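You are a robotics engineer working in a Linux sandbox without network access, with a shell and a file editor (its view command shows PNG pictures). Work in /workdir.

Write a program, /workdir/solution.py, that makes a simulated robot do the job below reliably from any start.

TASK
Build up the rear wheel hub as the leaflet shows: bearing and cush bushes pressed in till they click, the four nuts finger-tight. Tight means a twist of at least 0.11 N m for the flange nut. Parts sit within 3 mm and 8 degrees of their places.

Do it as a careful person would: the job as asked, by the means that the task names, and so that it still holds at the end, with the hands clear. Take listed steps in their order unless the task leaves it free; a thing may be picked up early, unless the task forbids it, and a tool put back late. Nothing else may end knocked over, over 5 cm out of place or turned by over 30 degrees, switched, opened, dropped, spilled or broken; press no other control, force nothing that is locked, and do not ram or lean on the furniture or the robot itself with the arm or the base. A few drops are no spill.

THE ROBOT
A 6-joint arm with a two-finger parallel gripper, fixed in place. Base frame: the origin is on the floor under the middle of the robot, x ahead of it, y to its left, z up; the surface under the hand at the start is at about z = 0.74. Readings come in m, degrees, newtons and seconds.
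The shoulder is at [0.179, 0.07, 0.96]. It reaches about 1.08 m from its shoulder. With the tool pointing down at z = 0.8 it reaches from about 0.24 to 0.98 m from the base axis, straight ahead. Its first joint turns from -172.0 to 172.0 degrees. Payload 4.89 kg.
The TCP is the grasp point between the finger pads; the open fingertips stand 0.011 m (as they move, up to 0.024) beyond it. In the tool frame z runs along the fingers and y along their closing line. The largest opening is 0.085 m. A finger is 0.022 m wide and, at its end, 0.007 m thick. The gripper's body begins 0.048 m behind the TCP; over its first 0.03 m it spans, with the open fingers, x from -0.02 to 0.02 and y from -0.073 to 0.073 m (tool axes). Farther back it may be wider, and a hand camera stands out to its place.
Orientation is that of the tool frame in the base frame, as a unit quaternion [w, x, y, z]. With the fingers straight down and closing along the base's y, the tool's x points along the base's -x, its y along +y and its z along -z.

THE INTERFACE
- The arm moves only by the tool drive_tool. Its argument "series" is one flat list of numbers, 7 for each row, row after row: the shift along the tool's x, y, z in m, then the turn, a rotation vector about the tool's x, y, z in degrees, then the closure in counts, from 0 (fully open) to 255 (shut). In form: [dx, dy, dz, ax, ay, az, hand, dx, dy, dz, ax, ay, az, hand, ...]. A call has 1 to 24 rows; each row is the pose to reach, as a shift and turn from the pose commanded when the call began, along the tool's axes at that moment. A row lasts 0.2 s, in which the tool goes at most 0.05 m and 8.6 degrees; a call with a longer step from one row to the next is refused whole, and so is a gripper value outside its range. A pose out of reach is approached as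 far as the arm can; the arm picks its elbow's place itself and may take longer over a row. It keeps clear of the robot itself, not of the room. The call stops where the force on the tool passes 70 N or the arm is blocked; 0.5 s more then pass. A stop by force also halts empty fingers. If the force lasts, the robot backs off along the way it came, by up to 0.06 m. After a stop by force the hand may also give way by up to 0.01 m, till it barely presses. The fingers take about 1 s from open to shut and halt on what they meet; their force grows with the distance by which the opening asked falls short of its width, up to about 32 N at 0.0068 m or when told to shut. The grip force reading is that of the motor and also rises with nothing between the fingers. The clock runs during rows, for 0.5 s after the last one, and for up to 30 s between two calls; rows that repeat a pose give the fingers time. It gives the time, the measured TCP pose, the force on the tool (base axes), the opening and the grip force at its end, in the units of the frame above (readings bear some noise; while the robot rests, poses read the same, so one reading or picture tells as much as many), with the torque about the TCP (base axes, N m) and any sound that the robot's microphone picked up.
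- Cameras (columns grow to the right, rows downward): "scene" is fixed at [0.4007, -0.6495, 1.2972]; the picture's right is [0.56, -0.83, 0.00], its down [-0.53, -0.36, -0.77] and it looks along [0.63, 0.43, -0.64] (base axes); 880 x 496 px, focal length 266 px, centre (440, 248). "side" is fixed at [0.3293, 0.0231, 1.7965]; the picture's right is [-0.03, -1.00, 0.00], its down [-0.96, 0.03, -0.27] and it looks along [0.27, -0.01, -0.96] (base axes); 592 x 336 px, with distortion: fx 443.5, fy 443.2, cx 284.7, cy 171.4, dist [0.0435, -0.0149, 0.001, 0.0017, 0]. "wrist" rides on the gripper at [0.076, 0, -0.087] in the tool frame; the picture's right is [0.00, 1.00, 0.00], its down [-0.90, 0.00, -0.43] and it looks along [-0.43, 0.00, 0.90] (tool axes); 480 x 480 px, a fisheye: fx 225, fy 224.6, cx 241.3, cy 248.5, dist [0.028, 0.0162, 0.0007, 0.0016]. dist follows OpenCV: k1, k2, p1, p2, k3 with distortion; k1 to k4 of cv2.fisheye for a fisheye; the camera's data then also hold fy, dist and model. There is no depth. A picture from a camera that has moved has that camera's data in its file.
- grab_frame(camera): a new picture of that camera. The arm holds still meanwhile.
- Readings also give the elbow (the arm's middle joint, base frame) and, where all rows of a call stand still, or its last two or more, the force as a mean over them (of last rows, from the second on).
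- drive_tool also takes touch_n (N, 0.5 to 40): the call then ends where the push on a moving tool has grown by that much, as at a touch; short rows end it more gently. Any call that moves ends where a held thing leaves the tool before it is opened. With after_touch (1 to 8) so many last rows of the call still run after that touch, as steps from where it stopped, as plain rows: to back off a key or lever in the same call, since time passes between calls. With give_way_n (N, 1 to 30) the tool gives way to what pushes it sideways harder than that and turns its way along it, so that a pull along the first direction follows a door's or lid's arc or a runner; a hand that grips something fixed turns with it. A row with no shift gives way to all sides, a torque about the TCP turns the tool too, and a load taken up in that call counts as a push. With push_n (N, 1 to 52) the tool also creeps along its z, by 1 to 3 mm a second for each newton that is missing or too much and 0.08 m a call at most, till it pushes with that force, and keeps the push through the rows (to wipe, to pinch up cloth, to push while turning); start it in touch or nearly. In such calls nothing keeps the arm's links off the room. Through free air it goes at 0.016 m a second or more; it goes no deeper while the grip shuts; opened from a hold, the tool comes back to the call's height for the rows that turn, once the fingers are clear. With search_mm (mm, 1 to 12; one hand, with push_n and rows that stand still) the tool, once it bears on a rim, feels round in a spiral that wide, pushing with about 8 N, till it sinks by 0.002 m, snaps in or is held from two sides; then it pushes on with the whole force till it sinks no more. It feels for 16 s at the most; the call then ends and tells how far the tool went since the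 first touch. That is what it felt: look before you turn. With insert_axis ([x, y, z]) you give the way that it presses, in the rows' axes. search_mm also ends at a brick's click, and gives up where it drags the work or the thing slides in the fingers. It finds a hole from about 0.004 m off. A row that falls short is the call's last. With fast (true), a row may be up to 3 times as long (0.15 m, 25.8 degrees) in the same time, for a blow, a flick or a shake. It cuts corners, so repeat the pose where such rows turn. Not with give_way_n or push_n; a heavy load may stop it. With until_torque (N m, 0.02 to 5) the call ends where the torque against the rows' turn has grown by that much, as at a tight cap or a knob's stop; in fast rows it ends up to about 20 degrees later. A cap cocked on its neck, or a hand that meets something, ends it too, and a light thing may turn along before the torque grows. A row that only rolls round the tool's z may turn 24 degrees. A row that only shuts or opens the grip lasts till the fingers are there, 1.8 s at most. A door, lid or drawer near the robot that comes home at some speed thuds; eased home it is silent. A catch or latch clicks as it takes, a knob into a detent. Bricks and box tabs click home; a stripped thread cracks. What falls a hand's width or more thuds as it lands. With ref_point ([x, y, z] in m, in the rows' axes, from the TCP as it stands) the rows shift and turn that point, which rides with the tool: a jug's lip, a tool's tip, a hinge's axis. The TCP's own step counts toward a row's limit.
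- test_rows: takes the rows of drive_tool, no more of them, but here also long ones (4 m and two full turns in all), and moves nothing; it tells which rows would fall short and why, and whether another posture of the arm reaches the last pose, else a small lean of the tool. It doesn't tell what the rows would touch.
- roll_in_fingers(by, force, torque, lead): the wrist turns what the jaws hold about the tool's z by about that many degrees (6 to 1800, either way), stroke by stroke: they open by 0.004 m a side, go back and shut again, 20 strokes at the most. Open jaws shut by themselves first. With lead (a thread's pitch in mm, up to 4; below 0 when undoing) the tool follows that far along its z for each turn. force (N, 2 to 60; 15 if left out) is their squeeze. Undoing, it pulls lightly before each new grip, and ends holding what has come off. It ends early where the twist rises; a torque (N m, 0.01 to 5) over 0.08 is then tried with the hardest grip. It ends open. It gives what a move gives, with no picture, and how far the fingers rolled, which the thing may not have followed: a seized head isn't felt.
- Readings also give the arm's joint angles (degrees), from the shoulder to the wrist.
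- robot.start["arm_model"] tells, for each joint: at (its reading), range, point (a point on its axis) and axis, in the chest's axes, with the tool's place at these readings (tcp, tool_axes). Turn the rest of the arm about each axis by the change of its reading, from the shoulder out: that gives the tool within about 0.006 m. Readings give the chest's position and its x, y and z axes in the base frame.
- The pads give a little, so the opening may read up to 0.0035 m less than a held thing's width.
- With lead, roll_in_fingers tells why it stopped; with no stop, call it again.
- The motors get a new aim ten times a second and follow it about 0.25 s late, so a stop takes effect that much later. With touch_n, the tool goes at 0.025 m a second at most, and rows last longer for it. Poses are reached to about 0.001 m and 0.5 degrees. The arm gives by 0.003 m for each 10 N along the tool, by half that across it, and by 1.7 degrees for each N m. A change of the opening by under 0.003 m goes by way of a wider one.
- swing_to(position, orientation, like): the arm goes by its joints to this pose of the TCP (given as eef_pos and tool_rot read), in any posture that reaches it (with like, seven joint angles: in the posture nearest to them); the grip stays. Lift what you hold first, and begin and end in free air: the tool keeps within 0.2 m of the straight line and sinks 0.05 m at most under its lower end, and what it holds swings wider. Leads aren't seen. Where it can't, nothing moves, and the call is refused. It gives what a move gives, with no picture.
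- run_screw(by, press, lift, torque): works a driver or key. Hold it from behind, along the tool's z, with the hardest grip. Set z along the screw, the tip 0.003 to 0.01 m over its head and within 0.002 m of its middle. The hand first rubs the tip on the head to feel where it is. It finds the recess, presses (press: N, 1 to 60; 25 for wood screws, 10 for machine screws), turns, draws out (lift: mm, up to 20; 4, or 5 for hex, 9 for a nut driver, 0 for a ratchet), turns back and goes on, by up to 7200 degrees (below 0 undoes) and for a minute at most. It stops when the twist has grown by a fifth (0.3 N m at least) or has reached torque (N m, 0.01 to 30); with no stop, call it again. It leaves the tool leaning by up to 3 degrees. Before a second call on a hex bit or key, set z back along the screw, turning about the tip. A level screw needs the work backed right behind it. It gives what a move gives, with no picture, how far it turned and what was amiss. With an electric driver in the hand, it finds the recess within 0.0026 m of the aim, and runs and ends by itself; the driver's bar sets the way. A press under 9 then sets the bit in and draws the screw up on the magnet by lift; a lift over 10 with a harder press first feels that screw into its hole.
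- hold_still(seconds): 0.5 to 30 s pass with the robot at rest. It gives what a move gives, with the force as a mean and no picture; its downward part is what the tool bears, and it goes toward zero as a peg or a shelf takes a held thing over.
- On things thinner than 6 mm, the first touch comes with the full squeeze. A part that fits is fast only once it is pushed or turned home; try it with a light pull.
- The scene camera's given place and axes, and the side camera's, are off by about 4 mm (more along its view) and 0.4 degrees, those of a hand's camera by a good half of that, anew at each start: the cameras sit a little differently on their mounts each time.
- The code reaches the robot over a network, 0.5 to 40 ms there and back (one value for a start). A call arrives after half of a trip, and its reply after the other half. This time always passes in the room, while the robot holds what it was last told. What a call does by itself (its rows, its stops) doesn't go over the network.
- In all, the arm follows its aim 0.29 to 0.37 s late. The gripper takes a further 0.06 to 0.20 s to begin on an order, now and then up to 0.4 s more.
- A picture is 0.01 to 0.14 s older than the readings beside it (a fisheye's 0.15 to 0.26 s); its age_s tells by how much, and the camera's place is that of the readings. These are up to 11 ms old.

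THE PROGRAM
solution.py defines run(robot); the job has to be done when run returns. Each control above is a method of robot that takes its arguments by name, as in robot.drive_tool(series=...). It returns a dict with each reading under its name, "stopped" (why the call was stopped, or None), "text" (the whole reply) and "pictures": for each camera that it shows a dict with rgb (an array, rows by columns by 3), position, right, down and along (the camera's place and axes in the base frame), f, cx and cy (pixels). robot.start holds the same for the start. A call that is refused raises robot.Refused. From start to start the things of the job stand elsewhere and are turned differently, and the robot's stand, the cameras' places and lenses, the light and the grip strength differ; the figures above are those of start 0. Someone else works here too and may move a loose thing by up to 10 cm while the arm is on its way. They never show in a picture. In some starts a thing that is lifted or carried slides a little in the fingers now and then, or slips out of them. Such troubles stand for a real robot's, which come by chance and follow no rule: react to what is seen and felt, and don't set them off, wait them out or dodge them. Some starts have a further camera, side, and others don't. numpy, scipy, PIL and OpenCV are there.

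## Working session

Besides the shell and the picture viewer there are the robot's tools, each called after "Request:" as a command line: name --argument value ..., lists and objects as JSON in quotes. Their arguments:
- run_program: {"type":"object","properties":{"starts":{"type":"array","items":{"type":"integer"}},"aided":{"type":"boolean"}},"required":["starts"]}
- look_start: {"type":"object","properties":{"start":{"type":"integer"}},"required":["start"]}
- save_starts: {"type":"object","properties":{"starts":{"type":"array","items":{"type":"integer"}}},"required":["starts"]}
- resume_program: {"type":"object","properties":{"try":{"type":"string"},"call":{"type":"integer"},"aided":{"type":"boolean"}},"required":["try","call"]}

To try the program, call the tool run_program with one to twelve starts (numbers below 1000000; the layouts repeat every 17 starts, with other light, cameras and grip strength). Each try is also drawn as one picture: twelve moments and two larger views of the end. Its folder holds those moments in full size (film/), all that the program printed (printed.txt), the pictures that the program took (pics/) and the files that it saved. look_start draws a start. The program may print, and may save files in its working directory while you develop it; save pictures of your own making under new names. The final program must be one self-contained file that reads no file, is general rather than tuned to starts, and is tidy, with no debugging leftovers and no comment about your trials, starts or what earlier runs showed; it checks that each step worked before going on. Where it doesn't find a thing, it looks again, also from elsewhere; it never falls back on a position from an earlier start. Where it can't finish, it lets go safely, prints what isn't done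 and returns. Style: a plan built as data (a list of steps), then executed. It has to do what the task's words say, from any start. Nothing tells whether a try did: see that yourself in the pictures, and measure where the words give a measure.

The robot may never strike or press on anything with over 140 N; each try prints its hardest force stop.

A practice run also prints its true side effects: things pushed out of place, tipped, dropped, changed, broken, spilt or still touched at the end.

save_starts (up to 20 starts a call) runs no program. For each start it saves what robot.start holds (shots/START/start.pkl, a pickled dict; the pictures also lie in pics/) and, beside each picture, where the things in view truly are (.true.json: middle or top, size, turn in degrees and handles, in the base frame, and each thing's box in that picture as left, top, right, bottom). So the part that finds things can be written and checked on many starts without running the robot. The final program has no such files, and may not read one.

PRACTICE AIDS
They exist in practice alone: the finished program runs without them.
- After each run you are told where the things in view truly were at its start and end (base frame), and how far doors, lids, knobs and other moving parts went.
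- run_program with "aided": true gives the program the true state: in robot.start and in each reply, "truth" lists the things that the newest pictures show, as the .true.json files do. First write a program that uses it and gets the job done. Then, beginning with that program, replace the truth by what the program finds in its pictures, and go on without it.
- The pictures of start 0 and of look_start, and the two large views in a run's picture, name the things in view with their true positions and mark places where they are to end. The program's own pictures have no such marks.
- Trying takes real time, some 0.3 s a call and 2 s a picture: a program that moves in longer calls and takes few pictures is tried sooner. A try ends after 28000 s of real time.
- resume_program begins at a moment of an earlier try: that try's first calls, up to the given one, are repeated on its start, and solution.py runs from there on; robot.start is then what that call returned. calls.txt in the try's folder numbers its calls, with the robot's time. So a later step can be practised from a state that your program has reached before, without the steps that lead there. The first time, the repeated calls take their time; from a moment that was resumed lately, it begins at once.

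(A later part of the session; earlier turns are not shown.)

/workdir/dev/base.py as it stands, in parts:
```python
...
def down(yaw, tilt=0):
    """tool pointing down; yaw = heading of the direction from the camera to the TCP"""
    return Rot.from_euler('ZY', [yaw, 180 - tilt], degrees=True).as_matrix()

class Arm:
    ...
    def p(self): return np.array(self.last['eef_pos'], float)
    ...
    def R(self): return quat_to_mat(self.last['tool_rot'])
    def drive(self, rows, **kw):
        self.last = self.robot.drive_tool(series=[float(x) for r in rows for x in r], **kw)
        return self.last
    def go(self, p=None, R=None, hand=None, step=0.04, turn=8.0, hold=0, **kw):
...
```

```bash
cd /workdir; cut -c1-150 runs/005_start0/printed.txt | head -60; echo ...; grep -E '^(hand|touch|still)' runs/005_start0/printed.txt | cut -c1-120; grep -c fine runs/005_start0/printed.txt; ls runs/005_start0/pics/*.png
```

```text
  fine 0 [0.5  1.   0.08] [ 0. -0.  0.]
  fine 1 [ 0.3  -0.6   0.18] [ 0. -0.  0.]
  fine 2 [-0.4   0.4   0.18] [ 0. -0.  0.]
  fine 3 [1.1  0.   0.08] [ 0. -0.  0.]
  fine 4 [-0.4   0.5   0.18] [ 0. -0.  0.]
hub t 10.7 p [0.6886, 0.0295, 0.8873] F [0.6, -0.7, -0.2] T [-0.03, 0.03, 0.0] open 0.085 0.1 stop None {}
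  fine 0 [-0.1    -1.2646 -0.52  ] [ 0.     -0.      0.1006]
  fine 1 [ 0.2     0.2354 -0.82  ] [ 0.     -0.      0.0015]
  fine 2 [0.3    0.2354 0.28  ] [ 0.     -0.      0.0015]
  fine 3 [-0.6    -0.2646  0.38  ] [ 0.     -0.      0.0015]
  fine 4 [-0.6    -0.1646  0.38  ] [ 0.     -0.      0.0015]
hub t 17.6 p [0.6852, 0.0364, 0.8871] F [-0.7, 1.2, 0.5] T [0.0, -0.01, 0.01] open 0.085 0.0 stop None {}
  fine 0 [ 1.2     0.2354 -0.22  ] [ 0.0573  0.0992 -0.2572]
  fine 1 [-0.1     0.5354  0.98  ] [-0.0419  0.1566  0.2544]
  fine 2 [-0.6    -0.1646 -0.92  ] [-0.0307 -0.5116  0.2544]
  fine 3 [ 0.6    -0.0646  0.18  ] [ 0.0573  0.0992 -0.2572]
  fine 4 [-0.2    -0.9646  0.38  ] [ 0.0573  0.0992 -0.2572]
hub t 24.6 p [0.6776, 0.0372, 0.8871] F [-0.1, -0.4, -0.3] T [0.02, -0.01, 0.02] open 0.085 0.0 stop None {}
  fine 0 [ 0.6487  0.2279 -0.4458] [-0.1157 -0.0201  0.0111]
  fine 1 [-0.2513 -0.2721  0.5542] [-0.1396 -0.0137  0.1191]
  fine 2 [-0.8513  0.6279 -0.3458] [-0.1396 -0.0137  0.1191]
  fine 3 [-0.3513 -0.2721 -0.4458] [ 0.313  0.323 -0.151]
  fine 4 [ 0.4487  0.4279 -0.4458] [ 0.3144 -0.1622 -0.1204]
hub t 32.3 p [0.7071, 0.0449, 0.8995] F [0.0, 0.9, -0.2] T [0.0, -0.02, -0.01] open 0.085 0.0 stop None {}
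  fine 0 [0.5    0.1646 0.28  ] [-0.0992  0.0573  0.4108]
  fine 1 [0.1    1.0646 0.18  ] [-0.1565 -0.0419 -0.0015]
  fine 2 [ 0.1    -0.5354  0.08  ] [ 0.355  -0.0726 -0.0015]
  fine 3 [ 0.     -0.5354 -0.02  ] [ 0.0307  0.5116 -0.0015]
  fine 4 [ 0.6    -0.0354 -0.12  ] [-0.0726 -0.355  -0.0015]
hub t 40.1 p [0.684, 0.0238, 0.8876] F [-1.0, -0.1, 0.0] T [0.0, 0.03, -0.01] open 0.085 0.0 stop None {}
  fine 0 [-0.5     0.2646 -0.12  ] [ 0.0573 -0.0993 -0.0978]
  fine 1 [ 0.2    -0.5354 -0.12  ] [ 0.0573 -0.0992  0.0015]
  fine 2 [-0.3     0.3646 -0.12  ] [-0.2292  0.397   0.0015]
  fine 3 [ 0.5    -0.3354 -0.22  ] [ 0.0573 -0.0992  0.0015]
  fine 4 [-0.3     0.1646  0.58  ] [ 0.0573 -0.0992  0.0015]
hub t 47.0 p [0.6777, 0.0236, 0.8869] F [-0.3, -0.1, 0.1] T [0.0, -0.01, 0.01] open 0.085 0.1 stop None {}
  fine 0 [ 0.019  -0.119  -0.0963] [ 0.09    0.0061 -0.2249]
  fine 1 [ 0.019  -0.119  -0.0963] [0.1567 0.0013 0.282 ]
  fine 2 [ 0.919   0.281  -0.0963] [ 0.09    0.0061 -0.2249]
  fine 3 [ 0.019  -0.419  -0.4963] [-0.5593 -0.1052 -0.095 ]
  fine 4 [ 0.119  -0.319  -0.4963] [0.1567 0.0013 0.282 ]
hub t 54.4 p [0.6661, 0.0451, 0.9031] F [-0.7, 0.4, -0.1] T [-0.03, -0.02, -0.02] open 0.085 0.1 stop None {}
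  fine 0 [0.2  0.6  0.68] [0.     0.2292 0.    ]
  fine 1 [-0.5   0.    0.58] [-0.      0.2292 -0.1146]
  fine 2 [-0.5   0.1  -0.92] [-0.3438 -0.2292 -0.1146]
  fine 3 [-0.6  -0.1   0.28] [ 0.4584 -0.1146 -0.1146]
  fine 4 [-0.4  -0.1  -0.72] [0.     0.2292 0.3438]
hub t 60.9 p [0.6456, 0.0301, 0.9785] F [-0.1, 0.4, 0.8] T [0.04, 0.03, 0.02] open 0.085 0.0 stop None {}
  fine 0 [3.1  0.2  0.01] [ 0.2292 -0.2292 -0.1146]
  fine 1 [-0.4   0.    0.11] [-0.3438 -0.      0.3438]
  fine 2 [0.4  0.6  0.01] [ 0.4584  0.1146 -0.1146]
  fine 3 [-0.7  -0.1  -1.09] [-0.3438 -0.     -0.1146]
  fine 4 [-0.7   0.2  -0.09] [ 0.2292 -0.2292 -0.1146]
spr t 70.0 p [0.6566, 0.2798, 0.8266] F [-0.6, -0.1, 0.0] T [0.02, 0.02, 0.02] open 0.085 0.1 stop None {}
  fine 0 [0.45   0.2115 0.91  ] [-0.1412 -0.2138  0.2572]
  fine 1 [-0.15   -0.5885 -0.39  ] [-0.3285  0.3397 -0.2544]
  fine 2 [-0.05    1.0115 -0.29  ] [ 0.4123 -0.0266  0.2572]
  fine 3 [ 0.45   -0.9885  0.31  ] [-0.1412 -0.2139 -0.2544]
  fine 4 [-0.05   -0.2885  0.31  ] [-0.1412 -0.2138  0.2572]
spr t 77.0 p [0.6545, 0.2828, 0.8262] F [0.8, 0.1, 0.2] T [-0.02, 0.02, 0.01] open 0.085 0.1 stop None {}
...
hand 60 t 183.4 p [0.45, -0.0488, 0.8998] F [0.4, 0.5, -1.5] T [-0.01, 0.01, -0.01] open 0.0655 0.1 stop None {'mean for
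hand 120 t 184.8 p [0.45, -0.0488, 0.8998] F [-0.1, -0.7, 0.3] T [0.03, -0.01, -0.02] open 0.0452 0.1 stop None {'mean f
hand 180 t 186.1 p [0.45, -0.0488, 0.8998] F [-0.1, -0.9, 0.9] T [-0.01, -0.01, 0.01] open 0.0254 0.1 stop None {'mean f
hand 220 t 187.2 p [0.45, -0.0488, 0.8998] F [0.4, -0.2, -0.6] T [0.01, 0.0, 0.0] open 0.0114 0.0 stop None {'mean force
hand 255 t 188.3 p [0.45, -0.0488, 0.8998] F [0.1, -0.1, -0.5] T [0.02, 0.03, -0.01] open 0.0 23.6 stop None {'mean forc
hand 220 t 189.6 p [0.45, -0.0488, 0.8998] F [0.3, 1.3, 1.0] T [0.02, 0.01, -0.01] open 0.012 0.0 stop None {'mean force
hand 180 t 190.9 p [0.45, -0.0488, 0.8998] F [-0.4, 0.4, 1.1] T [0.02, -0.01, 0.02] open 0.0249 0.2 stop None {'mean for
hand 120 t 192.2 p [0.45, -0.0488, 0.8998] F [0.1, 0.7, 0.4] T [0.0, 0.03, 0.0] open 0.0446 0.1 stop None {'mean force':
hand 0 t 193.7 p [0.45, -0.0488, 0.8998] F [-0.2, 0.4, -1.5] T [-0.02, -0.01, 0.03] open 0.0851 0.1 stop None {'mean for
touch 0 t 199.8 p [0.4518, -0.0499, 0.7511] F [-0.3, 0.2, 1.2] T [0.02, 0.02, 0.04] open 0.0851 0.0 stop stopped in row 
still t 200.9 p [0.4518, -0.0498, 0.7511] F [-0.4, -1.2, 2.3] T [0.04, 0.0, 0.03] open 0.0851 0.1 stop None {'mean force
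touch 100 t 205.5 p [0.4501, -0.0501, 0.7608] F [1.3, 0.0, 0.4] T [0.05, -0.01, 0.03] open 0.052 0.6 stop stopped in row
still t 206.5 p [0.45, -0.0501, 0.7608] F [-0.1, 0.2, 0.0] T [0.01, -0.01, 0.02] open 0.052 0.1 stop None {'mean force':
touch 150 t 211.1 p [0.4494, -0.0506, 0.7632] F [-0.2, -0.3, 0.2] T [0.04, 0.01, 0.0] open 0.0348 0.0 stop stopped in ro
still t 212.1 p [0.4494, -0.0506, 0.7632] F [0.5, -0.7, 0.3] T [-0.01, -0.02, 0.0] open 0.0348 0.1 stop None {'mean forc
touch 200 t 216.2 p [0.4503, -0.0499, 0.7642] F [-1.1, 0.0, 0.3] T [0.0, 0.01, -0.02] open 0.0179 0.0 stop stopped in ro
still t 217.2 p [0.4503, -0.0499, 0.7642] F [0.4, 0.2, 0.0] T [-0.01, -0.02, 0.0] open 0.0179 0.0 stop None {'mean force
touch 255 t 221.5 p [0.4503, -0.05, 0.764] F [-0.1, 0.6, 0.3] T [0.02, 0.0, 0.02] open 0.0001 25.8 stop stopped in row 8
still t 222.5 p [0.4503, -0.0499, 0.764] F [-0.9, 0.1, 0.5] T [0.02, 0.02, 0.0] open 0.0001 25.6 stop None {'mean force'
120
runs/005_start0/pics/000_scene.png
runs/005_start0/pics/000_side.png
runs/005_start0/pics/000_wrist.png
runs/005_start0/pics/010_wrist.png
runs/005_start0/pics/017_wrist.png
runs/005_start0/pics/024_wrist.png
runs/005_start0/pics/031_wrist.png
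runs/005_start0/pics/038_wrist.png
runs/005_start0/pics/045_wrist.png
runs/005_start0/pics/052_wrist.png
runs/005_start0/pics/059_wrist.png
runs/005_start0/pics/069_wrist.png
runs/005_start0/pics/076_wrist.png
runs/005_start0/pics/083_wrist.png
runs/005_start0/pics/090_wrist.png
runs/005_start0/pics/097_wrist.png
runs/005_start0/pics/104_wrist.png
runs/005_start0/pics/111_wrist.png
runs/005_start0/pics/118_wrist.png
runs/005_start0/pics/127_wrist.png
runs/005_start0/pics/134_wrist.png
runs/005_start0/pics/141_wrist.png
runs/005_start0/pics/148_wrist.png
runs/005_start0/pics/155_wrist.png
runs/005_start0/pics/162_wrist.png
runs/005_start0/pics/168_wrist.png
runs/005_start0/pics/175_wrist.png
runs/005_start0/pics/179_wrist.png
runs/005_start0/pics/184_wrist.png
runs/005_start0/pics/188_wrist.png
```

```bash
cd /workdir; cat dev/base.py > solution.py; cat >> solution.py <<'E'

def run(robot):
    a = Arm(robot)
    a.go([0.60, -0.1, 0.95], down(20))
    def rep(tag):
        r=a.last
        print(tag, np.array(r['eef_pos'])*1000, r['tool_rot'], r['joint angles'])
    for i in range(5):
        a.drive([[0,0,0,0,0,0,0]]); rep('zero')
    for ax in range(3):
        for s in (1,-1):
            for i in range(8):
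                row=[0]*7; row[ax]=s*0.0002
                a.drive([row]); rep('ax%d %d'%(ax,s))
    for ax in (3,5):
        for s in (1,-1):
            for i in range(8):
                row=[0]*7; row[ax]=s*0.1
                a.drive([row]); rep('ax%d %d'%(ax,s))
E
```

```text
(no output)
```

Request:
run_program --starts '[0]'

```text
start 0: the program ran to its end; ended at 79 s after 86 calls; force stops 0; side effects: none; picture: runs/006_start0/film.png
truly, at the start (base frame, m): distance tube middle [0.573, 0.119, 0.762], turned 179.0 degrees; sprocket carrier middle [0.508, -0.167, 0.761], turned 142.0 degrees; bright drive sprocket middle [0.653, 0.28, 0.757], turned -101.0 degrees; axle collar middle [0.8, 0.02, 0.75], turned -29.0 degrees; wheel bearing middle [0.532, -0.003, 0.746], turned 23.0 degrees; cush bush middle [0.632, -0.287, 0.752], turned 141.0 degrees; cush bush middle [0.639, -0.094, 0.752], turned -60.0 degrees; cush bush middle [0.538, -0.29, 0.752], turned 73.0 degrees; cush bush middle [0.687, -0.324, 0.752], turned 177.0 degrees; flange nut middle [0.796, 0.222, 0.746], turned 138.0 degrees; flange nut middle [0.824, 0.332, 0.746], turned 76.0 degrees; flange nut middle [0.854, 0.273, 0.746], turned -118.0 degrees; flange nut middle [0.719, -0.157, 0.746], turned -147.0 degrees; red-ringed bright gear middle [0.56, -0.495, 0.748], turned -90.0 degrees; blue-ringed bright gear middle [0.65, -0.415, 0.748], turned -90.0 degrees
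truly, at the end (base frame, m): distance tube middle [0.573, 0.119, 0.762], turned 179.0 degrees; sprocket carrier middle [0.508, -0.167, 0.761], turned 142.0 degrees; bright drive sprocket middle [0.653, 0.28, 0.757], turned -101.0 degrees; axle collar middle [0.8, 0.02, 0.75], turned -29.0 degrees; wheel bearing middle [0.532, -0.003, 0.746], turned 23.0 degrees; cush bush middle [0.632, -0.287, 0.752], turned 141.0 degrees; cush bush middle [0.639, -0.094, 0.752], turned -60.0 degrees; cush bush middle [0.538, -0.29, 0.752], turned 73.0 degrees; cush bush middle [0.687, -0.324, 0.752], turned 177.0 degrees; flange nut middle [0.796, 0.222, 0.746], turned 138.0 degrees; flange nut middle [0.824, 0.332, 0.746], turned 76.0 degrees; flange nut middle [0.854, 0.273, 0.746], turned -118.0 degrees; flange nut middle [0.719, -0.157, 0.746], turned -147.0 degrees; blue-ringed bright gear middle [0.65, -0.415, 0.748], turned -90.0 degrees; hub leaflet middle [0.941, 0.03, 0.873], turned -90.0 degrees; red-ringed dark gear middle [0.74, -0.415, 0.748], turned -90.0 degrees
9.0, 90.5, -44.4]
ax3 -1 [ 599.8 -100.1  949.7] [0.003, -0.174, 0.985, -0.007] [-24.4, 11.5, 0.0, 106.9, 119.2, 90.5, -44.4]
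ax3 -1 [ 599.9 -100.1  949.9] [0.002, -0.174, 0.985, -0.003] [-24.5, 11.6, 0.0, 106.5, 118.5, 90.2, -44.5]
ax3 -1 [ 599.9 -100.2  949.8] [0.002, -0.174, 0.985, -0.003] [-24.5, 11.6, 0.0, 106.6, 118.5, 90.2, -44.5]
ax3 -1 [ 599.9 -100.2  949.9] [0.002, -0.174, 0.985, -0.003] [-24.5, 11.6, 0.0, 106.6, 118.5, 90.2, -44.5]
ax3 -1 [ 599.  -100.8  949.7] [0.002, -0.174, 0.985, -0.003] [-24.6, 11.5, 0.0, 106.7, 118.6, 90.2, -44.6]
ax3 -1 [ 599.9 -100.2  949.9] [0.002, -0.174, 0.985, -0.003] [-24.5, 11.6, 0.0, 106.5, 118.5, 90.2, -44.5]
ax3 -1 [ 600.  -100.2  949.9] [0.0, -0.174, 0.985, 0.001] [-24.7, 11.8, 0.0, 106.2, 118.0, 90.0, -44.7]
ax3 -1 [ 599.9 -100.2  949.9] [0.0, -0.174, 0.985, 0.001] [-24.7, 11.8, 0.0, 106.2, 117.9, 90.0, -44.7]
ax5 1 [600.8 -99.6 950. ] [0.0, -0.174, 0.985, 0.001] [-24.6, 11.9, 0.0, 106.1, 117.9, 90.0, -44.6]
ax5 1 [600.8 -99.7 950. ] [0.0, -0.174, 0.985, 0.001] [-24.6, 11.9, 0.0, 106.1, 117.9, 90.0, -44.6]
ax5 1 [ 600.1 -100.4  950.1] [0.0, -0.174, 0.985, 0.001] [-24.7, 11.8, 0.0, 106.2, 117.9, 90.0, -44.7]
ax5 1 [ 600.1 -100.4  950.2] [0.0, -0.169, 0.986, 0.001] [-24.7, 11.8, 0.0, 106.2, 117.9, 90.0, -44.2]
ax5 1 [ 600.1 -100.4  950.1] [0.0, -0.169, 0.986, 0.001] [-24.7, 11.8, 0.0, 106.2, 117.9, 90.0, -44.2]
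ax5 1 [ 600.1 -100.4  950.1] [0.0, -0.169, 0.986, 0.001] [-24.7, 11.8, 0.0, 106.2, 117.9, 90.0, -44.2]
ax5 1 [ 600.1 -100.4  950.1] [0.0, -0.169, 0.986, 0.001] [-24.7, 11.8, 0.0, 106.2, 117.9, 90.0, -44.2]
ax5 1 [ 600.1 -100.4  950.1] [0.0, -0.169, 0.986, 0.001] [-24.7, 11.8, 0.0, 106.2, 117.9, 90.0, -44.2]
ax5 -1 [599.5 -99.5 950.2] [0.0, -0.169, 0.986, 0.001] [-24.6, 11.7, 0.0, 106.3, 118.0, 90.0, -44.1]
ax5 -1 [599.4 -99.5 950.2] [0.0, -0.169, 0.986, 0.001] [-24.6, 11.7, 0.0, 106.3, 118.0, 90.0, -44.1]
ax5 -1 [599.4 -99.5 950.2] [0.0, -0.169, 0.986, 0.001] [-24.6, 11.7, 0.0, 106.3, 118.0, 90.0, -44.1]
ax5 -1 [599.4 -99.5 950.2] [0.0, -0.169, 0.986, 0.001] [-24.6, 11.7, 0.0, 106.3, 118.0, 90.0, -44.1]
ax5 -1 [599.4 -99.5 950.2] [0.0, -0.169, 0.986, 0.001] [-24.6, 11.7, 0.0, 106.3, 118.0, 90.0, -44.1]
ax5 -1 [599.4 -99.5 950.2] [0.0, -0.169, 0.986, 0.001] [-24.6, 11.7, 0.0, 106.3, 118.0, 90.0, -44.1]
ax5 -1 [ 600.1 -100.3  950.1] [0.0, -0.174, 0.985, 0.001] [-24.7, 11.8, 0.0, 106.2, 117.9, 90.0, -44.7]
ax5 -1 [ 600.1 -100.2  950.1] [0.0, -0.174, 0.985, 0.001] [-24.7, 11.8, 0.0, 106.2, 117.9, 90.0, -44.7]
```

```bash
cd /workdir; cut -c1-70 runs/006_start0/printed.txt
```

```text
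zero [600.9 -97.8 950.6] [0.0, -0.174, 0.985, 0.001] [-24.4, 11.8, 0.0
zero [600.9 -97.8 950.6] [0.0, -0.174, 0.985, 0.001] [-24.4, 11.8, 0.0
zero [600.9 -97.8 950.6] [0.0, -0.174, 0.985, 0.001] [-24.4, 11.8, 0.0
zero [600.9 -97.8 950.6] [0.0, -0.174, 0.985, 0.001] [-24.4, 11.8, 0.0
zero [600.9 -97.8 950.6] [0.0, -0.174, 0.985, 0.001] [-24.4, 11.8, 0.0
ax0 1 [599.8 -98.4 950.5] [0.0, -0.174, 0.985, 0.001] [-24.5, 11.7, 0.
ax0 1 [599.7 -99.7 950.5] [0.0, -0.174, 0.985, 0.001] [-24.6, 11.7, 0.
ax0 1 [599.7 -99.7 950.6] [0.0, -0.174, 0.985, 0.001] [-24.6, 11.7, 0.
ax0 1 [599.7 -99.7 950.5] [0.0, -0.174, 0.985, 0.001] [-24.6, 11.7, 0.
ax0 1 [599.7 -99.7 950.5] [0.0, -0.174, 0.985, 0.001] [-24.6, 11.7, 0.
ax0 1 [599.7 -99.7 950.5] [0.0, -0.174, 0.985, 0.001] [-24.6, 11.7, 0.
ax0 1 [ 599.  -100.3  949.9] [0.0, -0.174, 0.985, 0.001] [-24.7, 11.7,
ax0 1 [ 599.  -100.2  949.9] [0.0, -0.174, 0.985, 0.001] [-24.7, 11.7,
ax0 -1 [ 599.  -100.2  949.9] [0.0, -0.174, 0.985, 0.001] [-24.7, 11.7
ax0 -1 [ 599.  -100.2  949.9] [0.0, -0.174, 0.985, 0.001] [-24.7, 11.7
ax0 -1 [ 599.  -100.2  949.9] [0.0, -0.174, 0.985, 0.001] [-24.7, 11.7
ax0 -1 [ 599.  -100.2  949.9] [0.0, -0.174, 0.985, 0.001] [-24.7, 11.7
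ax0 -1 [ 599.  -100.2  949.9] [0.0, -0.174, 0.985, 0.001] [-24.7, 11.7
ax0 -1 [600.  -99.6 949.8] [0.0, -0.174, 0.985, 0.001] [-24.6, 11.8, 0
ax0 -1 [ 600.5 -100.3  949.1] [0.0, -0.174, 0.985, 0.001] [-24.6, 11.9
ax0 -1 [ 600.4 -100.1  949.2] [0.0, -0.174, 0.985, 0.001] [-24.6, 11.9
ax1 1 [ 600.4 -100.1  949.2] [0.0, -0.174, 0.985, 0.001] [-24.6, 11.9,
ax1 1 [599.9 -99.1 949.3] [0.0, -0.174, 0.985, 0.001] [-24.6, 11.8, 0.
ax1 1 [599.9 -99.1 949.3] [0.0, -0.174, 0.985, 0.001] [-24.6, 11.8, 0.
ax1 1 [599.9 -99.1 949.3] [0.0, -0.174, 0.985, 0.001] [-24.6, 11.8, 0.
ax1 1 [599.9 -99.1 949.3] [0.0, -0.174, 0.985, 0.001] [-24.6, 11.8, 0.
ax1 1 [599.9 -99.1 949.3] [0.0, -0.174, 0.985, 0.001] [-24.6, 11.8, 0.
ax1 1 [599.2 -98.4 950.3] [0.0, -0.174, 0.985, 0.001] [-24.5, 11.6, 0.
ax1 1 [599.3 -98.4 950.3] [0.0, -0.174, 0.985, 0.001] [-24.5, 11.6, 0.
ax1 -1 [599.3 -98.4 950.3] [0.0, -0.174, 0.985, 0.001] [-24.5, 11.6, 0
ax1 -1 [599.4 -98.4 949.2] [0.0, -0.174, 0.985, 0.001] [-24.5, 11.7, 0
ax1 -1 [599.4 -98.4 949.2] [0.0, -0.174, 0.985, 0.001] [-24.5, 11.7, 0
ax1 -1 [598.9 -99.9 949.3] [0.0, -0.174, 0.985, 0.001] [-24.7, 11.7, 0
ax1 -1 [598.9 -99.9 949.3] [0.0, -0.174, 0.985, 0.001] [-24.6, 11.7, 0
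ax1 -1 [599.  -99.9 949.8] [0.0, -0.174, 0.985, 0.001] [-24.6, 11.6, 0
ax1 -1 [599.  -99.7 949.9] [0.0, -0.174, 0.985, 0.001] [-24.6, 11.6, 0
ax1 -1 [599.  -99.7 949.9] [0.0, -0.174, 0.985, 0.001] [-24.6, 11.6, 0
ax2 1 [599.  -99.9 949. ] [0.0, -0.174, 0.985, 0.001] [-24.6, 11.7, 0.
ax2 1 [599.  -99.9 949. ] [0.0, -0.174, 0.985, 0.001] [-24.6, 11.7, 0.
ax2 1 [ 599.6 -100.5  949. ] [0.0, -0.174, 0.985, 0.001] [-24.7, 11.8,
ax2 1 [ 599.6 -100.5  949.1] [0.0, -0.174, 0.985, 0.001] [-24.7, 11.8,
ax2 1 [600.4 -99.9 949. ] [0.0, -0.174, 0.985, 0.001] [-24.6, 11.9, 0.
ax2 1 [600.4 -99.9 949. ] [0.0, -0.174, 0.985, 0.001] [-24.6, 11.9, 0.
ax2 1 [600.4 -99.9 949. ] [0.0, -0.174, 0.985, 0.001] [-24.6, 11.9, 0.
ax2 1 [ 599.7 -100.6  948.4] [0.0, -0.174, 0.985, 0.001] [-24.7, 11.9,
ax2 -1 [ 600.  -100.4  948.5] [0.0, -0.174, 0.985, 0.001] [-24.7, 11.9
ax2 -1 [ 599.9 -100.4  948.6] [0.0, -0.174, 0.985, 0.001] [-24.7, 11.9
ax2 -1 [ 599.9 -100.2  949.5] [0.0, -0.174, 0.985, 0.001] [-24.7, 11.8
ax2 -1 [ 599.9 -100.2  949.5] [0.0, -0.174, 0.985, 0.001] [-24.7, 11.8
ax2 -1 [ 599.9 -100.2  949.5] [0.0, -0.174, 0.985, 0.001] [-24.7, 11.8
ax2 -1 [ 599.9 -100.2  949.5] [0.0, -0.174, 0.985, 0.001] [-24.7, 11.8
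ax2 -1 [ 599.9 -100.2  949.5] [0.0, -0.174, 0.985, 0.001] [-24.7, 11.8
ax2 -1 [ 600.  -100.4  950.5] [0.0, -0.174, 0.985, 0.001] [-24.7, 11.7
ax3 1 [ 600.  -100.4  950.5] [0.0, -0.174, 0.985, 0.001] [-24.7, 11.7,
ax3 1 [ 600.  -100.4  950.5] [0.0, -0.174, 0.985, 0.001] [-24.7, 11.7,
ax3 1 [ 599.9 -100.4  950.5] [0.002, -0.174, 0.985, -0.003] [-24.5, 11
ax3 1 [ 599.9 -100.3  950.5] [0.002, -0.174, 0.985, -0.003] [-24.5, 11
ax3 1 [ 599.9 -100.4  950.5] [0.002, -0.174, 0.985, -0.003] [-24.5, 11
ax3 1 [ 599.9 -100.4  950.5] [0.002, -0.174, 0.985, -0.003] [-24.5, 11
ax3 1 [ 599.9 -100.4  950.5] [0.002, -0.174, 0.985, -0.003] [-24.5, 11
ax3 1 [ 599.8 -100.3  950.5] [0.003, -0.174, 0.985, -0.007] [-24.4, 11
ax3 -1 [ 599.8 -100.1  949.7] [0.003, -0.174, 0.985, -0.007] [-24.4, 1
ax3 -1 [ 599.9 -100.1  949.9] [0.002, -0.174, 0.985, -0.003] [-24.5, 1
ax3 -1 [ 599.9 -100.2  949.8] [0.002, -0.174, 0.985, -0.003] [-24.5, 1
ax3 -1 [ 599.9 -100.2  949.9] [0.002, -0.174, 0.985, -0.003] [-24.5, 1
ax3 -1 [ 599.  -100.8  949.7] [0.002, -0.174, 0.985, -0.003] [-24.6, 1
ax3 -1 [ 599.9 -100.2  949.9] [0.002, -0.174, 0.985, -0.003] [-24.5, 1
ax3 -1 [ 600.  -100.2  949.9] [0.0, -0.174, 0.985, 0.001] [-24.7, 11.8
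ax3 -1 [ 599.9 -100.2  949.9] [0.0, -0.174, 0.985, 0.001] [-24.7, 11.8
ax5 1 [600.8 -99.6 950. ] [0.0, -0.174, 0.985, 0.001] [-24.6, 11.9, 0.
ax5 1 [600.8 -99.7 950. ] [0.0, -0.174, 0.985, 0.001] [-24.6, 11.9, 0.
ax5 1 [ 600.1 -100.4  950.1] [0.0, -0.174, 0.985, 0.001] [-24.7, 11.8,
ax5 1 [ 600.1 -100.4  950.2] [0.0, -0.169, 0.986, 0.001] [-24.7, 11.8,
ax5 1 [ 600.1 -100.4  950.1] [0.0, -0.169, 0.986, 0.001] [-24.7, 11.8,
ax5 1 [ 600.1 -100.4  950.1] [0.0, -0.169, 0.986, 0.001] [-24.7, 11.8,
ax5 1 [ 600.1 -100.4  950.1] [0.0, -0.169, 0.986, 0.001] [-24.7, 11.8,
ax5 1 [ 600.1 -100.4  950.1] [0.0, -0.169, 0.986, 0.001] [-24.7, 11.8,
ax5 -1 [599.5 -99.5 950.2] [0.0, -0.169, 0.986, 0.001] [-24.6, 11.7, 0
ax5 -1 [599.4 -99.5 950.2] [0.0, -0.169, 0.986, 0.001] [-24.6, 11.7, 0
ax5 -1 [599.4 -99.5 950.2] [0.0, -0.169, 0.986, 0.001] [-24.6, 11.7, 0
ax5 -1 [599.4 -99.5 950.2] [0.0, -0.169, 0.986, 0.001] [-24.6, 11.7, 0
ax5 -1 [599.4 -99.5 950.2] [0.0, -0.169, 0.986, 0.001] [-24.6, 11.7, 0
ax5 -1 [599.4 -99.5 950.2] [0.0, -0.169, 0.986, 0.001] [-24.6, 11.7, 0
ax5 -1 [ 600.1 -100.3  950.1] [0.0, -0.174, 0.985, 0.001] [-24.7, 11.8
ax5 -1 [ 600.1 -100.2  950.1] [0.0, -0.174, 0.985, 0.001] [-24.7, 11.8
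```

```bash
cd /workdir; cat > dev/vis0.py <<'E'
import json, glob, math, numpy as np, cv2
from scipy.spatial.transform import Rotation as Rot
from scipy.optimize import least_squares
from scipy.ndimage import map_coordinates
np.set_printoptions(precision=4, suppress=True, linewidth=160)
def load(f):
    d=json.load(open(f[:-4]+'.json')); d['rgb']=cv2.imread(f)[:,:,::-1].copy(); return d
class View:
    def __init__(s, pic, fix=np.zeros(6)):
        s.pic=pic; s.rgb=pic['rgb']; s.img=pic['rgb'].astype(np.float32)
        A=np.array([pic['right'],pic['down'],pic['along']],float).T
        u,_,vt=np.linalg.svd(A); s.R0=u@vt; s.p0=np.array(pic['position'],float)
        s.f=np.array([pic['f'],pic.get('fy',pic['f'])]); s.c=np.array([pic['cx'],pic['cy']])
        s.dist=np.array(pic.get('dist',[0]*5),float); s.fish=pic.get('model')=='fisheye'
        s.set(fix)
    def set(s,fix):
        s.p=s.p0+s.R0@fix[:3]; s.R=s.R0@Rot.from_rotvec(fix[3:6]).as_matrix()
        s.fs = s.f*(1+(fix[6] if len(fix)>6 else 0))
    def project(s,P):
        q=(np.asarray(P,float)-s.p)@s.R
        k=s.dist
        if s.fish:
            r=np.hypot(q[...,0],q[...,1])+1e-12; t=np.arctan2(r,q[...,2]); t2=t*t
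            m=t*(1+t2*(k[0]+t2*(k[1]+t2*(k[2]+t2*k[3]))))/r
            return q[...,:2]*m[...,None]*s.fs+s.c
        z=np.maximum(q[...,2],1e-3); x=q[...,0]/z; y=q[...,1]/z; r2=np.minimum(x*x+y*y,2.0)
        m=1+r2*(k[0]+r2*(k[1]+r2*k[4]))
        return np.stack([x*m+2*k[2]*x*y+k[3]*(r2+2*x*x), y*m+k[2]*(r2+2*y*y)+2*k[3]*x*y],-1)*s.fs+s.c
    def ray(s,uv):
        m=(np.asarray(uv,float)-s.c)/s.fs; k=s.dist
        rd=np.hypot(m[...,0],m[...,1])+1e-12; t=rd.copy()
        for _ in range(8):
            t2=t*t; t=rd/(1+t2*(k[0]+t2*(k[1]+t2*(k[2]+t2*k[3]))))
        d=np.concatenate([m*(np.sin(t)/rd)[...,None],np.cos(t)[...,None]],-1)
        return d@s.R.T
    def on_plane(s,uv,z):
        d=s.ray(uv); return s.p+d*((z-s.p[2])/d[...,2])[...,None]
    def ortho(s,c,z,half,res):
        n=int(round(half/res)); g=np.arange(-n,n+1)*res
        X,Y=np.meshgrid(c[0]+g,c[1]-g)
        uv=s.project(np.stack([X,Y,np.full_like(X,z)],-1)).astype(np.float32)
        return cv2.remap(s.rgb,uv[...,0],uv[...,1],cv2.INTER_CUBIC)
E
python3 - <<'E'
import sys; sys.path.insert(0,'dev')
from vis0 import *
fs=sorted(glob.glob('runs/005_start0/pics/*wrist.png'))[1:]
V=[View(load(f)) for f in fs[:8]]
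# height by photo-consistency
for z in np.arange(0.80,0.85,0.003):
    O=np.array([v.ortho([0.681,0.03],z,0.035,0.0005).mean(2) for v in V])
    O=(O-O.mean((1,2),keepdims=True))/O.std((1,2),keepdims=True)
    print(round(z,3),O.std(0).mean())
z=0.825
O=[v.ortho([0.681,0.03],z,0.07,0.00035) for v in V]
cv2.imwrite('v/a.png',np.vstack([np.hstack(O[:4]),np.hstack(O[4:])])[:,:,::-1])
E
```

```text
0.8 0.782605499195557
0.803 0.746033034404567
0.806 0.7051425568976939
0.809 0.6607369024054451
0.812 0.611637589743001
0.815 0.5570380477474136
0.818 0.4965360999309627
0.821 0.4310180554147548
0.824 0.3638412843324938
0.827 0.31825917727851993
0.83 0.3463715476530225
0.833 0.43209567084029415
0.836 0.5321301563872111
0.839 0.6250544746952448
0.842 0.704928069735817
0.845 0.7711835785308409
0.848 0.8231237979891143
```

View /workdir/v/a.png

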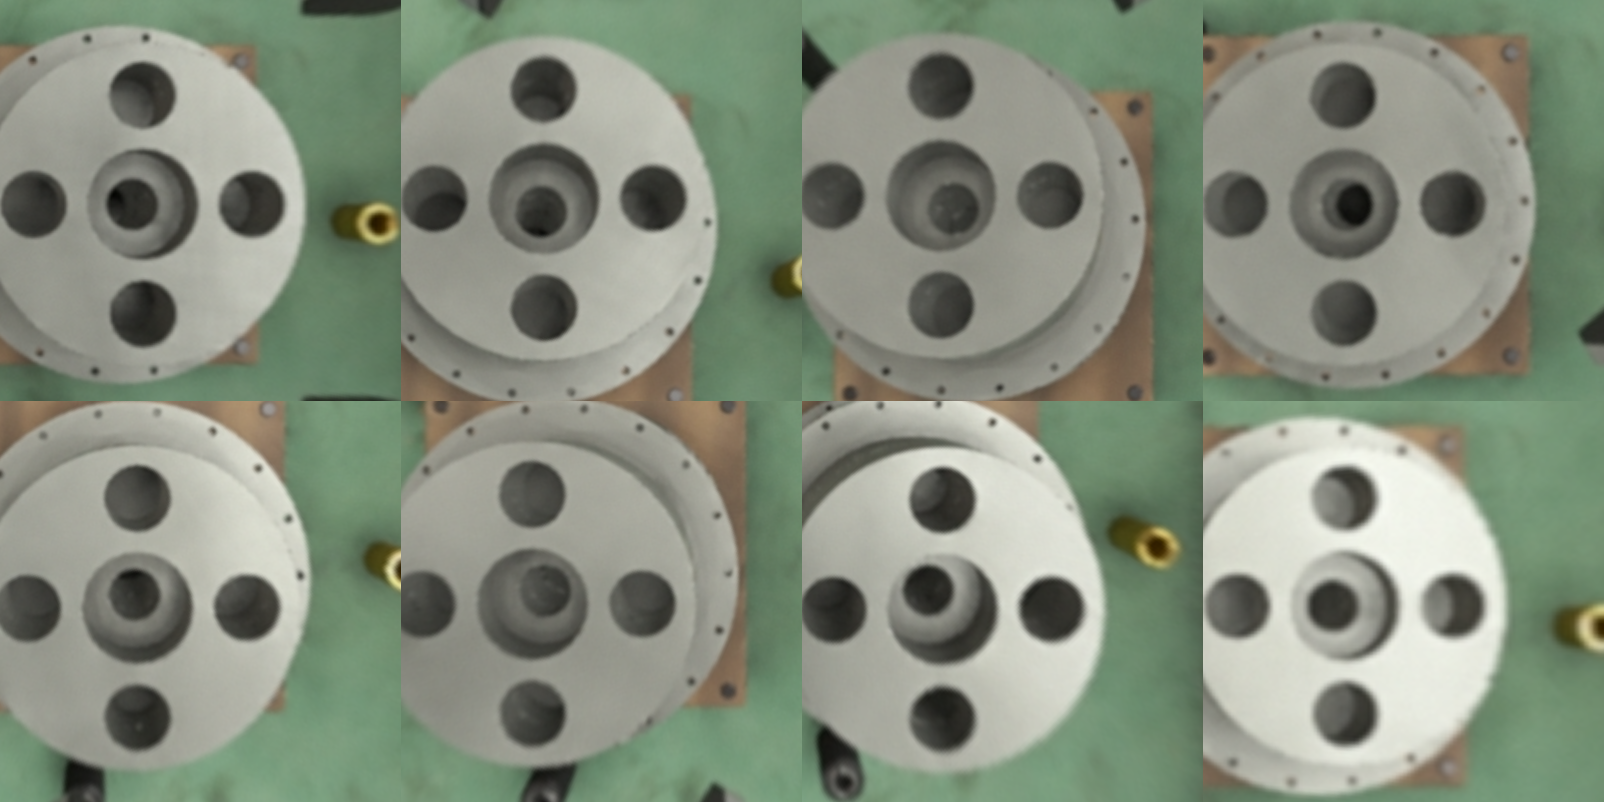

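```bash
cd /workdir; cat >> dev/vis0.py <<'E'
def rim_points(v, c, r, reach, sign=0, n=48, arc=None, minc=4.0):
    """edge pixels near a level circle; sign +1: brighter outside"""
    a=np.linspace(0,2*np.pi,n,endpoint=False)
    step=0.0001
    t=np.arange(-reach-4*step,reach+4.5*step,step)
    dirs=np.stack([np.cos(a),np.sin(a),0*a],-1)
    P=np.asarray(c)+dirs[:,None]*(r+t)[None,:,None]
    uv=v.project(P).astype(np.float32)
    I=cv2.remap(v.img,uv[...,0],uv[...,1],cv2.INTER_CUBIC)
    I=cv2.GaussianBlur(I,(0,1),3.0,sigmaY=0.01) if 0 else __import__('scipy.ndimage').ndimage.gaussian_filter1d(I,3,axis=1,order=1,mode='nearest')
    G=np.linalg.norm(I,axis=2)/1.732 if sign==0 else sign*I.mean(2)
    G=G*10
    k=G[:,4:-4].argmax(1)+4; i=np.arange(n)
    g0,g1,g2=G[i,k-1],G[i,k],G[i,k+1]
    ok=(g1>=g0)&(g1>=g2)&(g1>minc)&(k>4)&(k<len(t)-5)
    off=0.5*(g0-g2)/np.minimum(g0-2*g1+g2,-1e-6)
    rr=r+t[k]+np.clip(off,-1,1)*step
    return v.project(np.asarray(c)+dirs*rr[:,None])[ok], g1[ok]
E
cat > dev/m1.py <<'E'
import sys; sys.path.insert(0,'dev')
from vis0 import *
fs=sorted(glob.glob('runs/005_start0/pics/*wrist.png'))[1:]
V=[View(load(f)) for f in fs[:8]]
def circ(x):
    cx,cy,z,yaw,rb,rp,R,Ro=x[:8]
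    C=[(np.array([cx,cy,z]),rb,1)]
    for k in range(4):
        C.append((np.array([cx+R*np.cos(yaw+k*np.pi/2),cy+R*np.sin(yaw+k*np.pi/2),z]),rp,1))
    C.append((np.array([cx,cy,z]),Ro,0))
    return C
def run(V,free_f=False):
    x=np.r_[0.660,0.030,0.827,0,0.019,0.0115,0.038,0.056,np.zeros(7)]
    for reach in (0.004,0.002,0.001,0.001):
        obs=[]
        for v in V:
            v.set(x[8:])
            for j,(c,r,sg) in enumerate(circ(x)):
                uv,g=rim_points(v,c,r,reach,sg,minc=8)
                obs.append((v,j,uv))
        def res(x):
            C=circ(x); out=[]
            for v in V: v.set(x[8:])
            for v,j,uv in obs:
                P=v.on_plane(uv,C[j][0][2]); out.append((np.linalg.norm(P-C[j][0],axis=1)-C[j][1])*1000)
            out.append([x[14]*(1 if free_f else 1e5)])
            return np.concatenate(out)
        s=least_squares(res,x,loss='soft_l1',f_scale=0.1,x_scale=0.001); x=s.x
        print(x[:8]*1000,x[8:11]*1000,np.degrees(x[11:14]),x[14],np.median(abs(s.fun)))
    return x
x=run(V)
run(V,True)
run([V[i] for i in (0,1,2,4,5,7)])
run([V[i] for i in (0,2,5,3)])
np.save('dev/fix0.npy',x[8:14])
E
python3 dev/m1.py
```

```text
[660.0307  29.9263 827.7225  -4.2337  18.4875  10.9845  36.6224  54.4008] [ 0.7294 -1.1693  4.2175] [-0.2917  0.1563  0.4134] 1.1869178921704358e-08 0.14844391739827179
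[660.0304  29.9208 827.6599  -3.5519  18.4852  10.9747  36.6222  54.3181] [ 0.7235 -1.2625  4.3233] [-0.3146  0.1623  0.385 ] 1.0760567539428655e-08 0.15118923593989558
[660.017   29.9105 827.6683  -3.0094  18.4998  10.98    36.6426  54.3268] [ 0.7026 -1.2419  4.22  ] [-0.3097  0.1693  0.3581] 1.0039007875326776e-08 0.150661340432387
[660.0195  29.9171 827.6658  -3.2635  18.4976  10.9791  36.6379  54.3125] [ 0.7016 -1.2481  4.2501] [-0.3117  0.17    0.3718] 1.0199935744046674e-08 0.1492904408970765
[660.6164  29.9282 827.6605  -4.0684  17.9943  10.679   35.6261  52.8752] [ 0.7463 -1.1489  3.5124] [-0.2855  0.144   0.4039] 0.032373768388140226 0.14266687271824885
[660.5667  29.9221 827.6494  -3.5215  18.0332  10.6962  35.7119  52.92  ] [ 0.728  -1.2233  3.7161] [-0.3075  0.1535  0.3783] 0.028992062143448072 0.1451010551363225
[660.5389  29.9128 827.6348  -3.023   18.0584  10.7108  35.7562  52.9717] [ 0.7105 -1.2152  3.7173] [-0.3032  0.1607  0.352 ] 0.027784453125715942 0.14193679036199336
[660.5367  29.9086 827.6364  -2.8061  18.0591  10.711   35.7595  52.9749] [ 0.7254 -1.201   3.6652] [-0.2989  0.1552  0.3382] 0.028001250023867663 0.14150944106436186
[659.9472  30.0151 785.4152  -6.4477  18.5241  11.0088  36.6687  54.4725] [  0.7642 -19.069   42.1813] [-0.1901  0.1449  0.5361] 9.137245596827982e-09 0.14244320442903177
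[659.9592  30.0347 787.4543  -7.2197  18.5021  10.9954  36.6543  54.3588] [  0.7601 -18.2625  40.4495] [-0.2136  0.1482  0.586 ] 8.495177568641773e-09 0.1383085288496448
[659.9813  30.0355 787.0491  -7.1298  18.4817  10.9828  36.6136  54.2924] [  0.7514 -18.4611  41.0007] [-0.2221  0.151   0.5853] 8.4454611714359e-09 0.13856801477224803
[659.9936  30.0206 787.1288  -6.4181  18.4708  10.9765  36.5921  54.2642] [  0.7529 -18.4245  41.0192] [-0.2203  0.1519  0.5379] 8.359606740239629e-09 0.13520815329818964
[660.672   29.9827 828.0446  -7.3852  17.9052  10.659   35.4745  52.6581] [ 0.5855 -1.223   9.0576] [-0.3565  0.231   0.6073] 7.24774364949276e-09 0.1347106750840127
[660.5016  29.969  828.0502  -6.6184  18.0567  10.7421  35.7802  53.0683] [ 0.6048 -1.0101  7.7567] [-0.2795  0.2247  0.5757] 7.140178823250283e-09 0.13515359669561028
[660.4518  29.9753 828.0569  -7.0059  18.0992  10.7704  35.8664  53.1754] [ 0.577  -0.9306  7.3519] [-0.2528  0.2353  0.5949] 6.897875055304127e-09 0.1367237078659404
[660.453   29.9719 828.077   -6.7809  18.0982  10.7689  35.8677  53.1762] [ 0.6062 -0.9103  7.3338] [-0.2481  0.2249  0.579 ] 6.8853726472971185e-09 0.13488363530295405
```

```bash
cd /workdir; cat >> dev/m1.py <<'E'
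print('per view')
for v in V:
    v.set(x[8:])
    out=[]
    for j,(c,r,sg) in enumerate(circ(x)):
        uv,g=rim_points(v,c,r,0.001,sg,minc=8)
        P=v.on_plane(uv,c[2])[:,:2]
        s=least_squares(lambda y:(np.linalg.norm(P-y[:2],axis=1)-y[2])*1000,[c[0],c[1],r],loss='soft_l1',f_scale=0.1,x_scale=0.001)
        out.append('(%5.2f %5.2f r%5.2f m%.2f)'%(*((s.x[:2]-c[:2])*1000),s.x[2]*1000,np.median(abs(s.fun))))
    print(' '.join(out), v.pic['age_s'])
E
python3 dev/m1.py | tail -9
```

```text
per view
(-0.01  0.01 r18.54 m0.10) ( 0.01 -0.02 r10.96 m0.08) ( 0.08 -0.16 r11.09 m0.05) ( 0.28  0.04 r11.03 m0.06) ( 0.09  0.12 r10.98 m0.06) ( 0.25  0.02 r54.23 m0.15) 0.222
(-0.06 -0.05 r18.50 m0.08) (-0.12  0.07 r10.97 m0.08) (-0.02  0.04 r10.97 m0.14) (-0.10  0.06 r10.97 m0.08) (-0.07  0.15 r11.02 m0.04) (-0.15  0.29 r54.27 m0.10) 0.221
( 0.08 -0.20 r18.46 m0.09) ( 0.02 -0.18 r11.01 m0.09) ( 0.05 -0.07 r10.93 m0.12) (-0.07 -0.11 r11.04 m0.09) ( 0.09 -0.11 r11.04 m0.09) ( 0.11 -0.07 r54.31 m0.18) 0.221
( 0.10 -0.10 r18.47 m0.10) ( 0.07 -0.18 r10.94 m0.07) (-0.10 -0.16 r11.05 m0.13) (-0.01 -0.19 r10.95 m0.13) (-0.01 -0.20 r10.96 m0.09) (-0.05 -0.13 r54.20 m0.15) 0.241
( 0.10  0.12 r18.47 m0.06) ( 0.18 -0.03 r11.00 m0.08) ( 0.11 -0.05 r11.02 m0.06) ( 0.12 -0.04 r11.01 m0.05) ( 0.15 -0.04 r10.93 m0.11) ( 0.11 -0.21 r54.25 m0.12) 0.239
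(-0.23  0.16 r18.47 m0.07) (-0.17  0.10 r11.02 m0.06) (-0.22  0.12 r11.05 m0.06) (-0.41  0.09 r11.02 m0.09) (-0.34 -0.09 r11.02 m0.12) (-0.23 -0.19 r54.58 m0.17) 0.228
(-0.13  0.38 r18.47 m0.13) ( 0.02  0.03 r10.85 m0.11) (-0.10  0.10 r11.00 m0.05) ( 0.06  0.21 r10.91 m0.05) ( 0.00  0.01 r10.84 m0.11) (-0.06 -0.01 r54.38 m0.17) 0.217
(-0.28  0.11 r18.53 m0.22) ( 0.08  0.17 r10.83 m0.22) (-0.21  0.15 r10.96 m0.18) ( 0.01  0.10 r10.91 m0.17) (-0.03  0.02 r10.80 m0.26) ( 0.29  0.12 r54.57 m0.29) 0.24
```

```bash
cd /workdir; python3 - <<'E'
import sys; sys.path.insert(0,'dev')
from vis0 import *
fs=sorted(glob.glob('runs/005_start0/pics/*wrist.png'))[1:]
fix=np.load('dev/fix0.npy')
V=[View(load(f),fix) for f in fs]
O=[v.ortho([0.653,0.28],0.76,0.08,0.0004) for v in (V[8],V[10],V[11],V[15])]
O+=[v.ortho([0.508,-0.167],0.765,0.06,0.0003) for v in (V[16],V[18],V[19],V[21])]
cv2.imwrite('v/a.png',np.vstack([np.hstack(O[:4]),np.hstack(O[4:])])[:,:,::-1])
E
```

```text
(no output)
```

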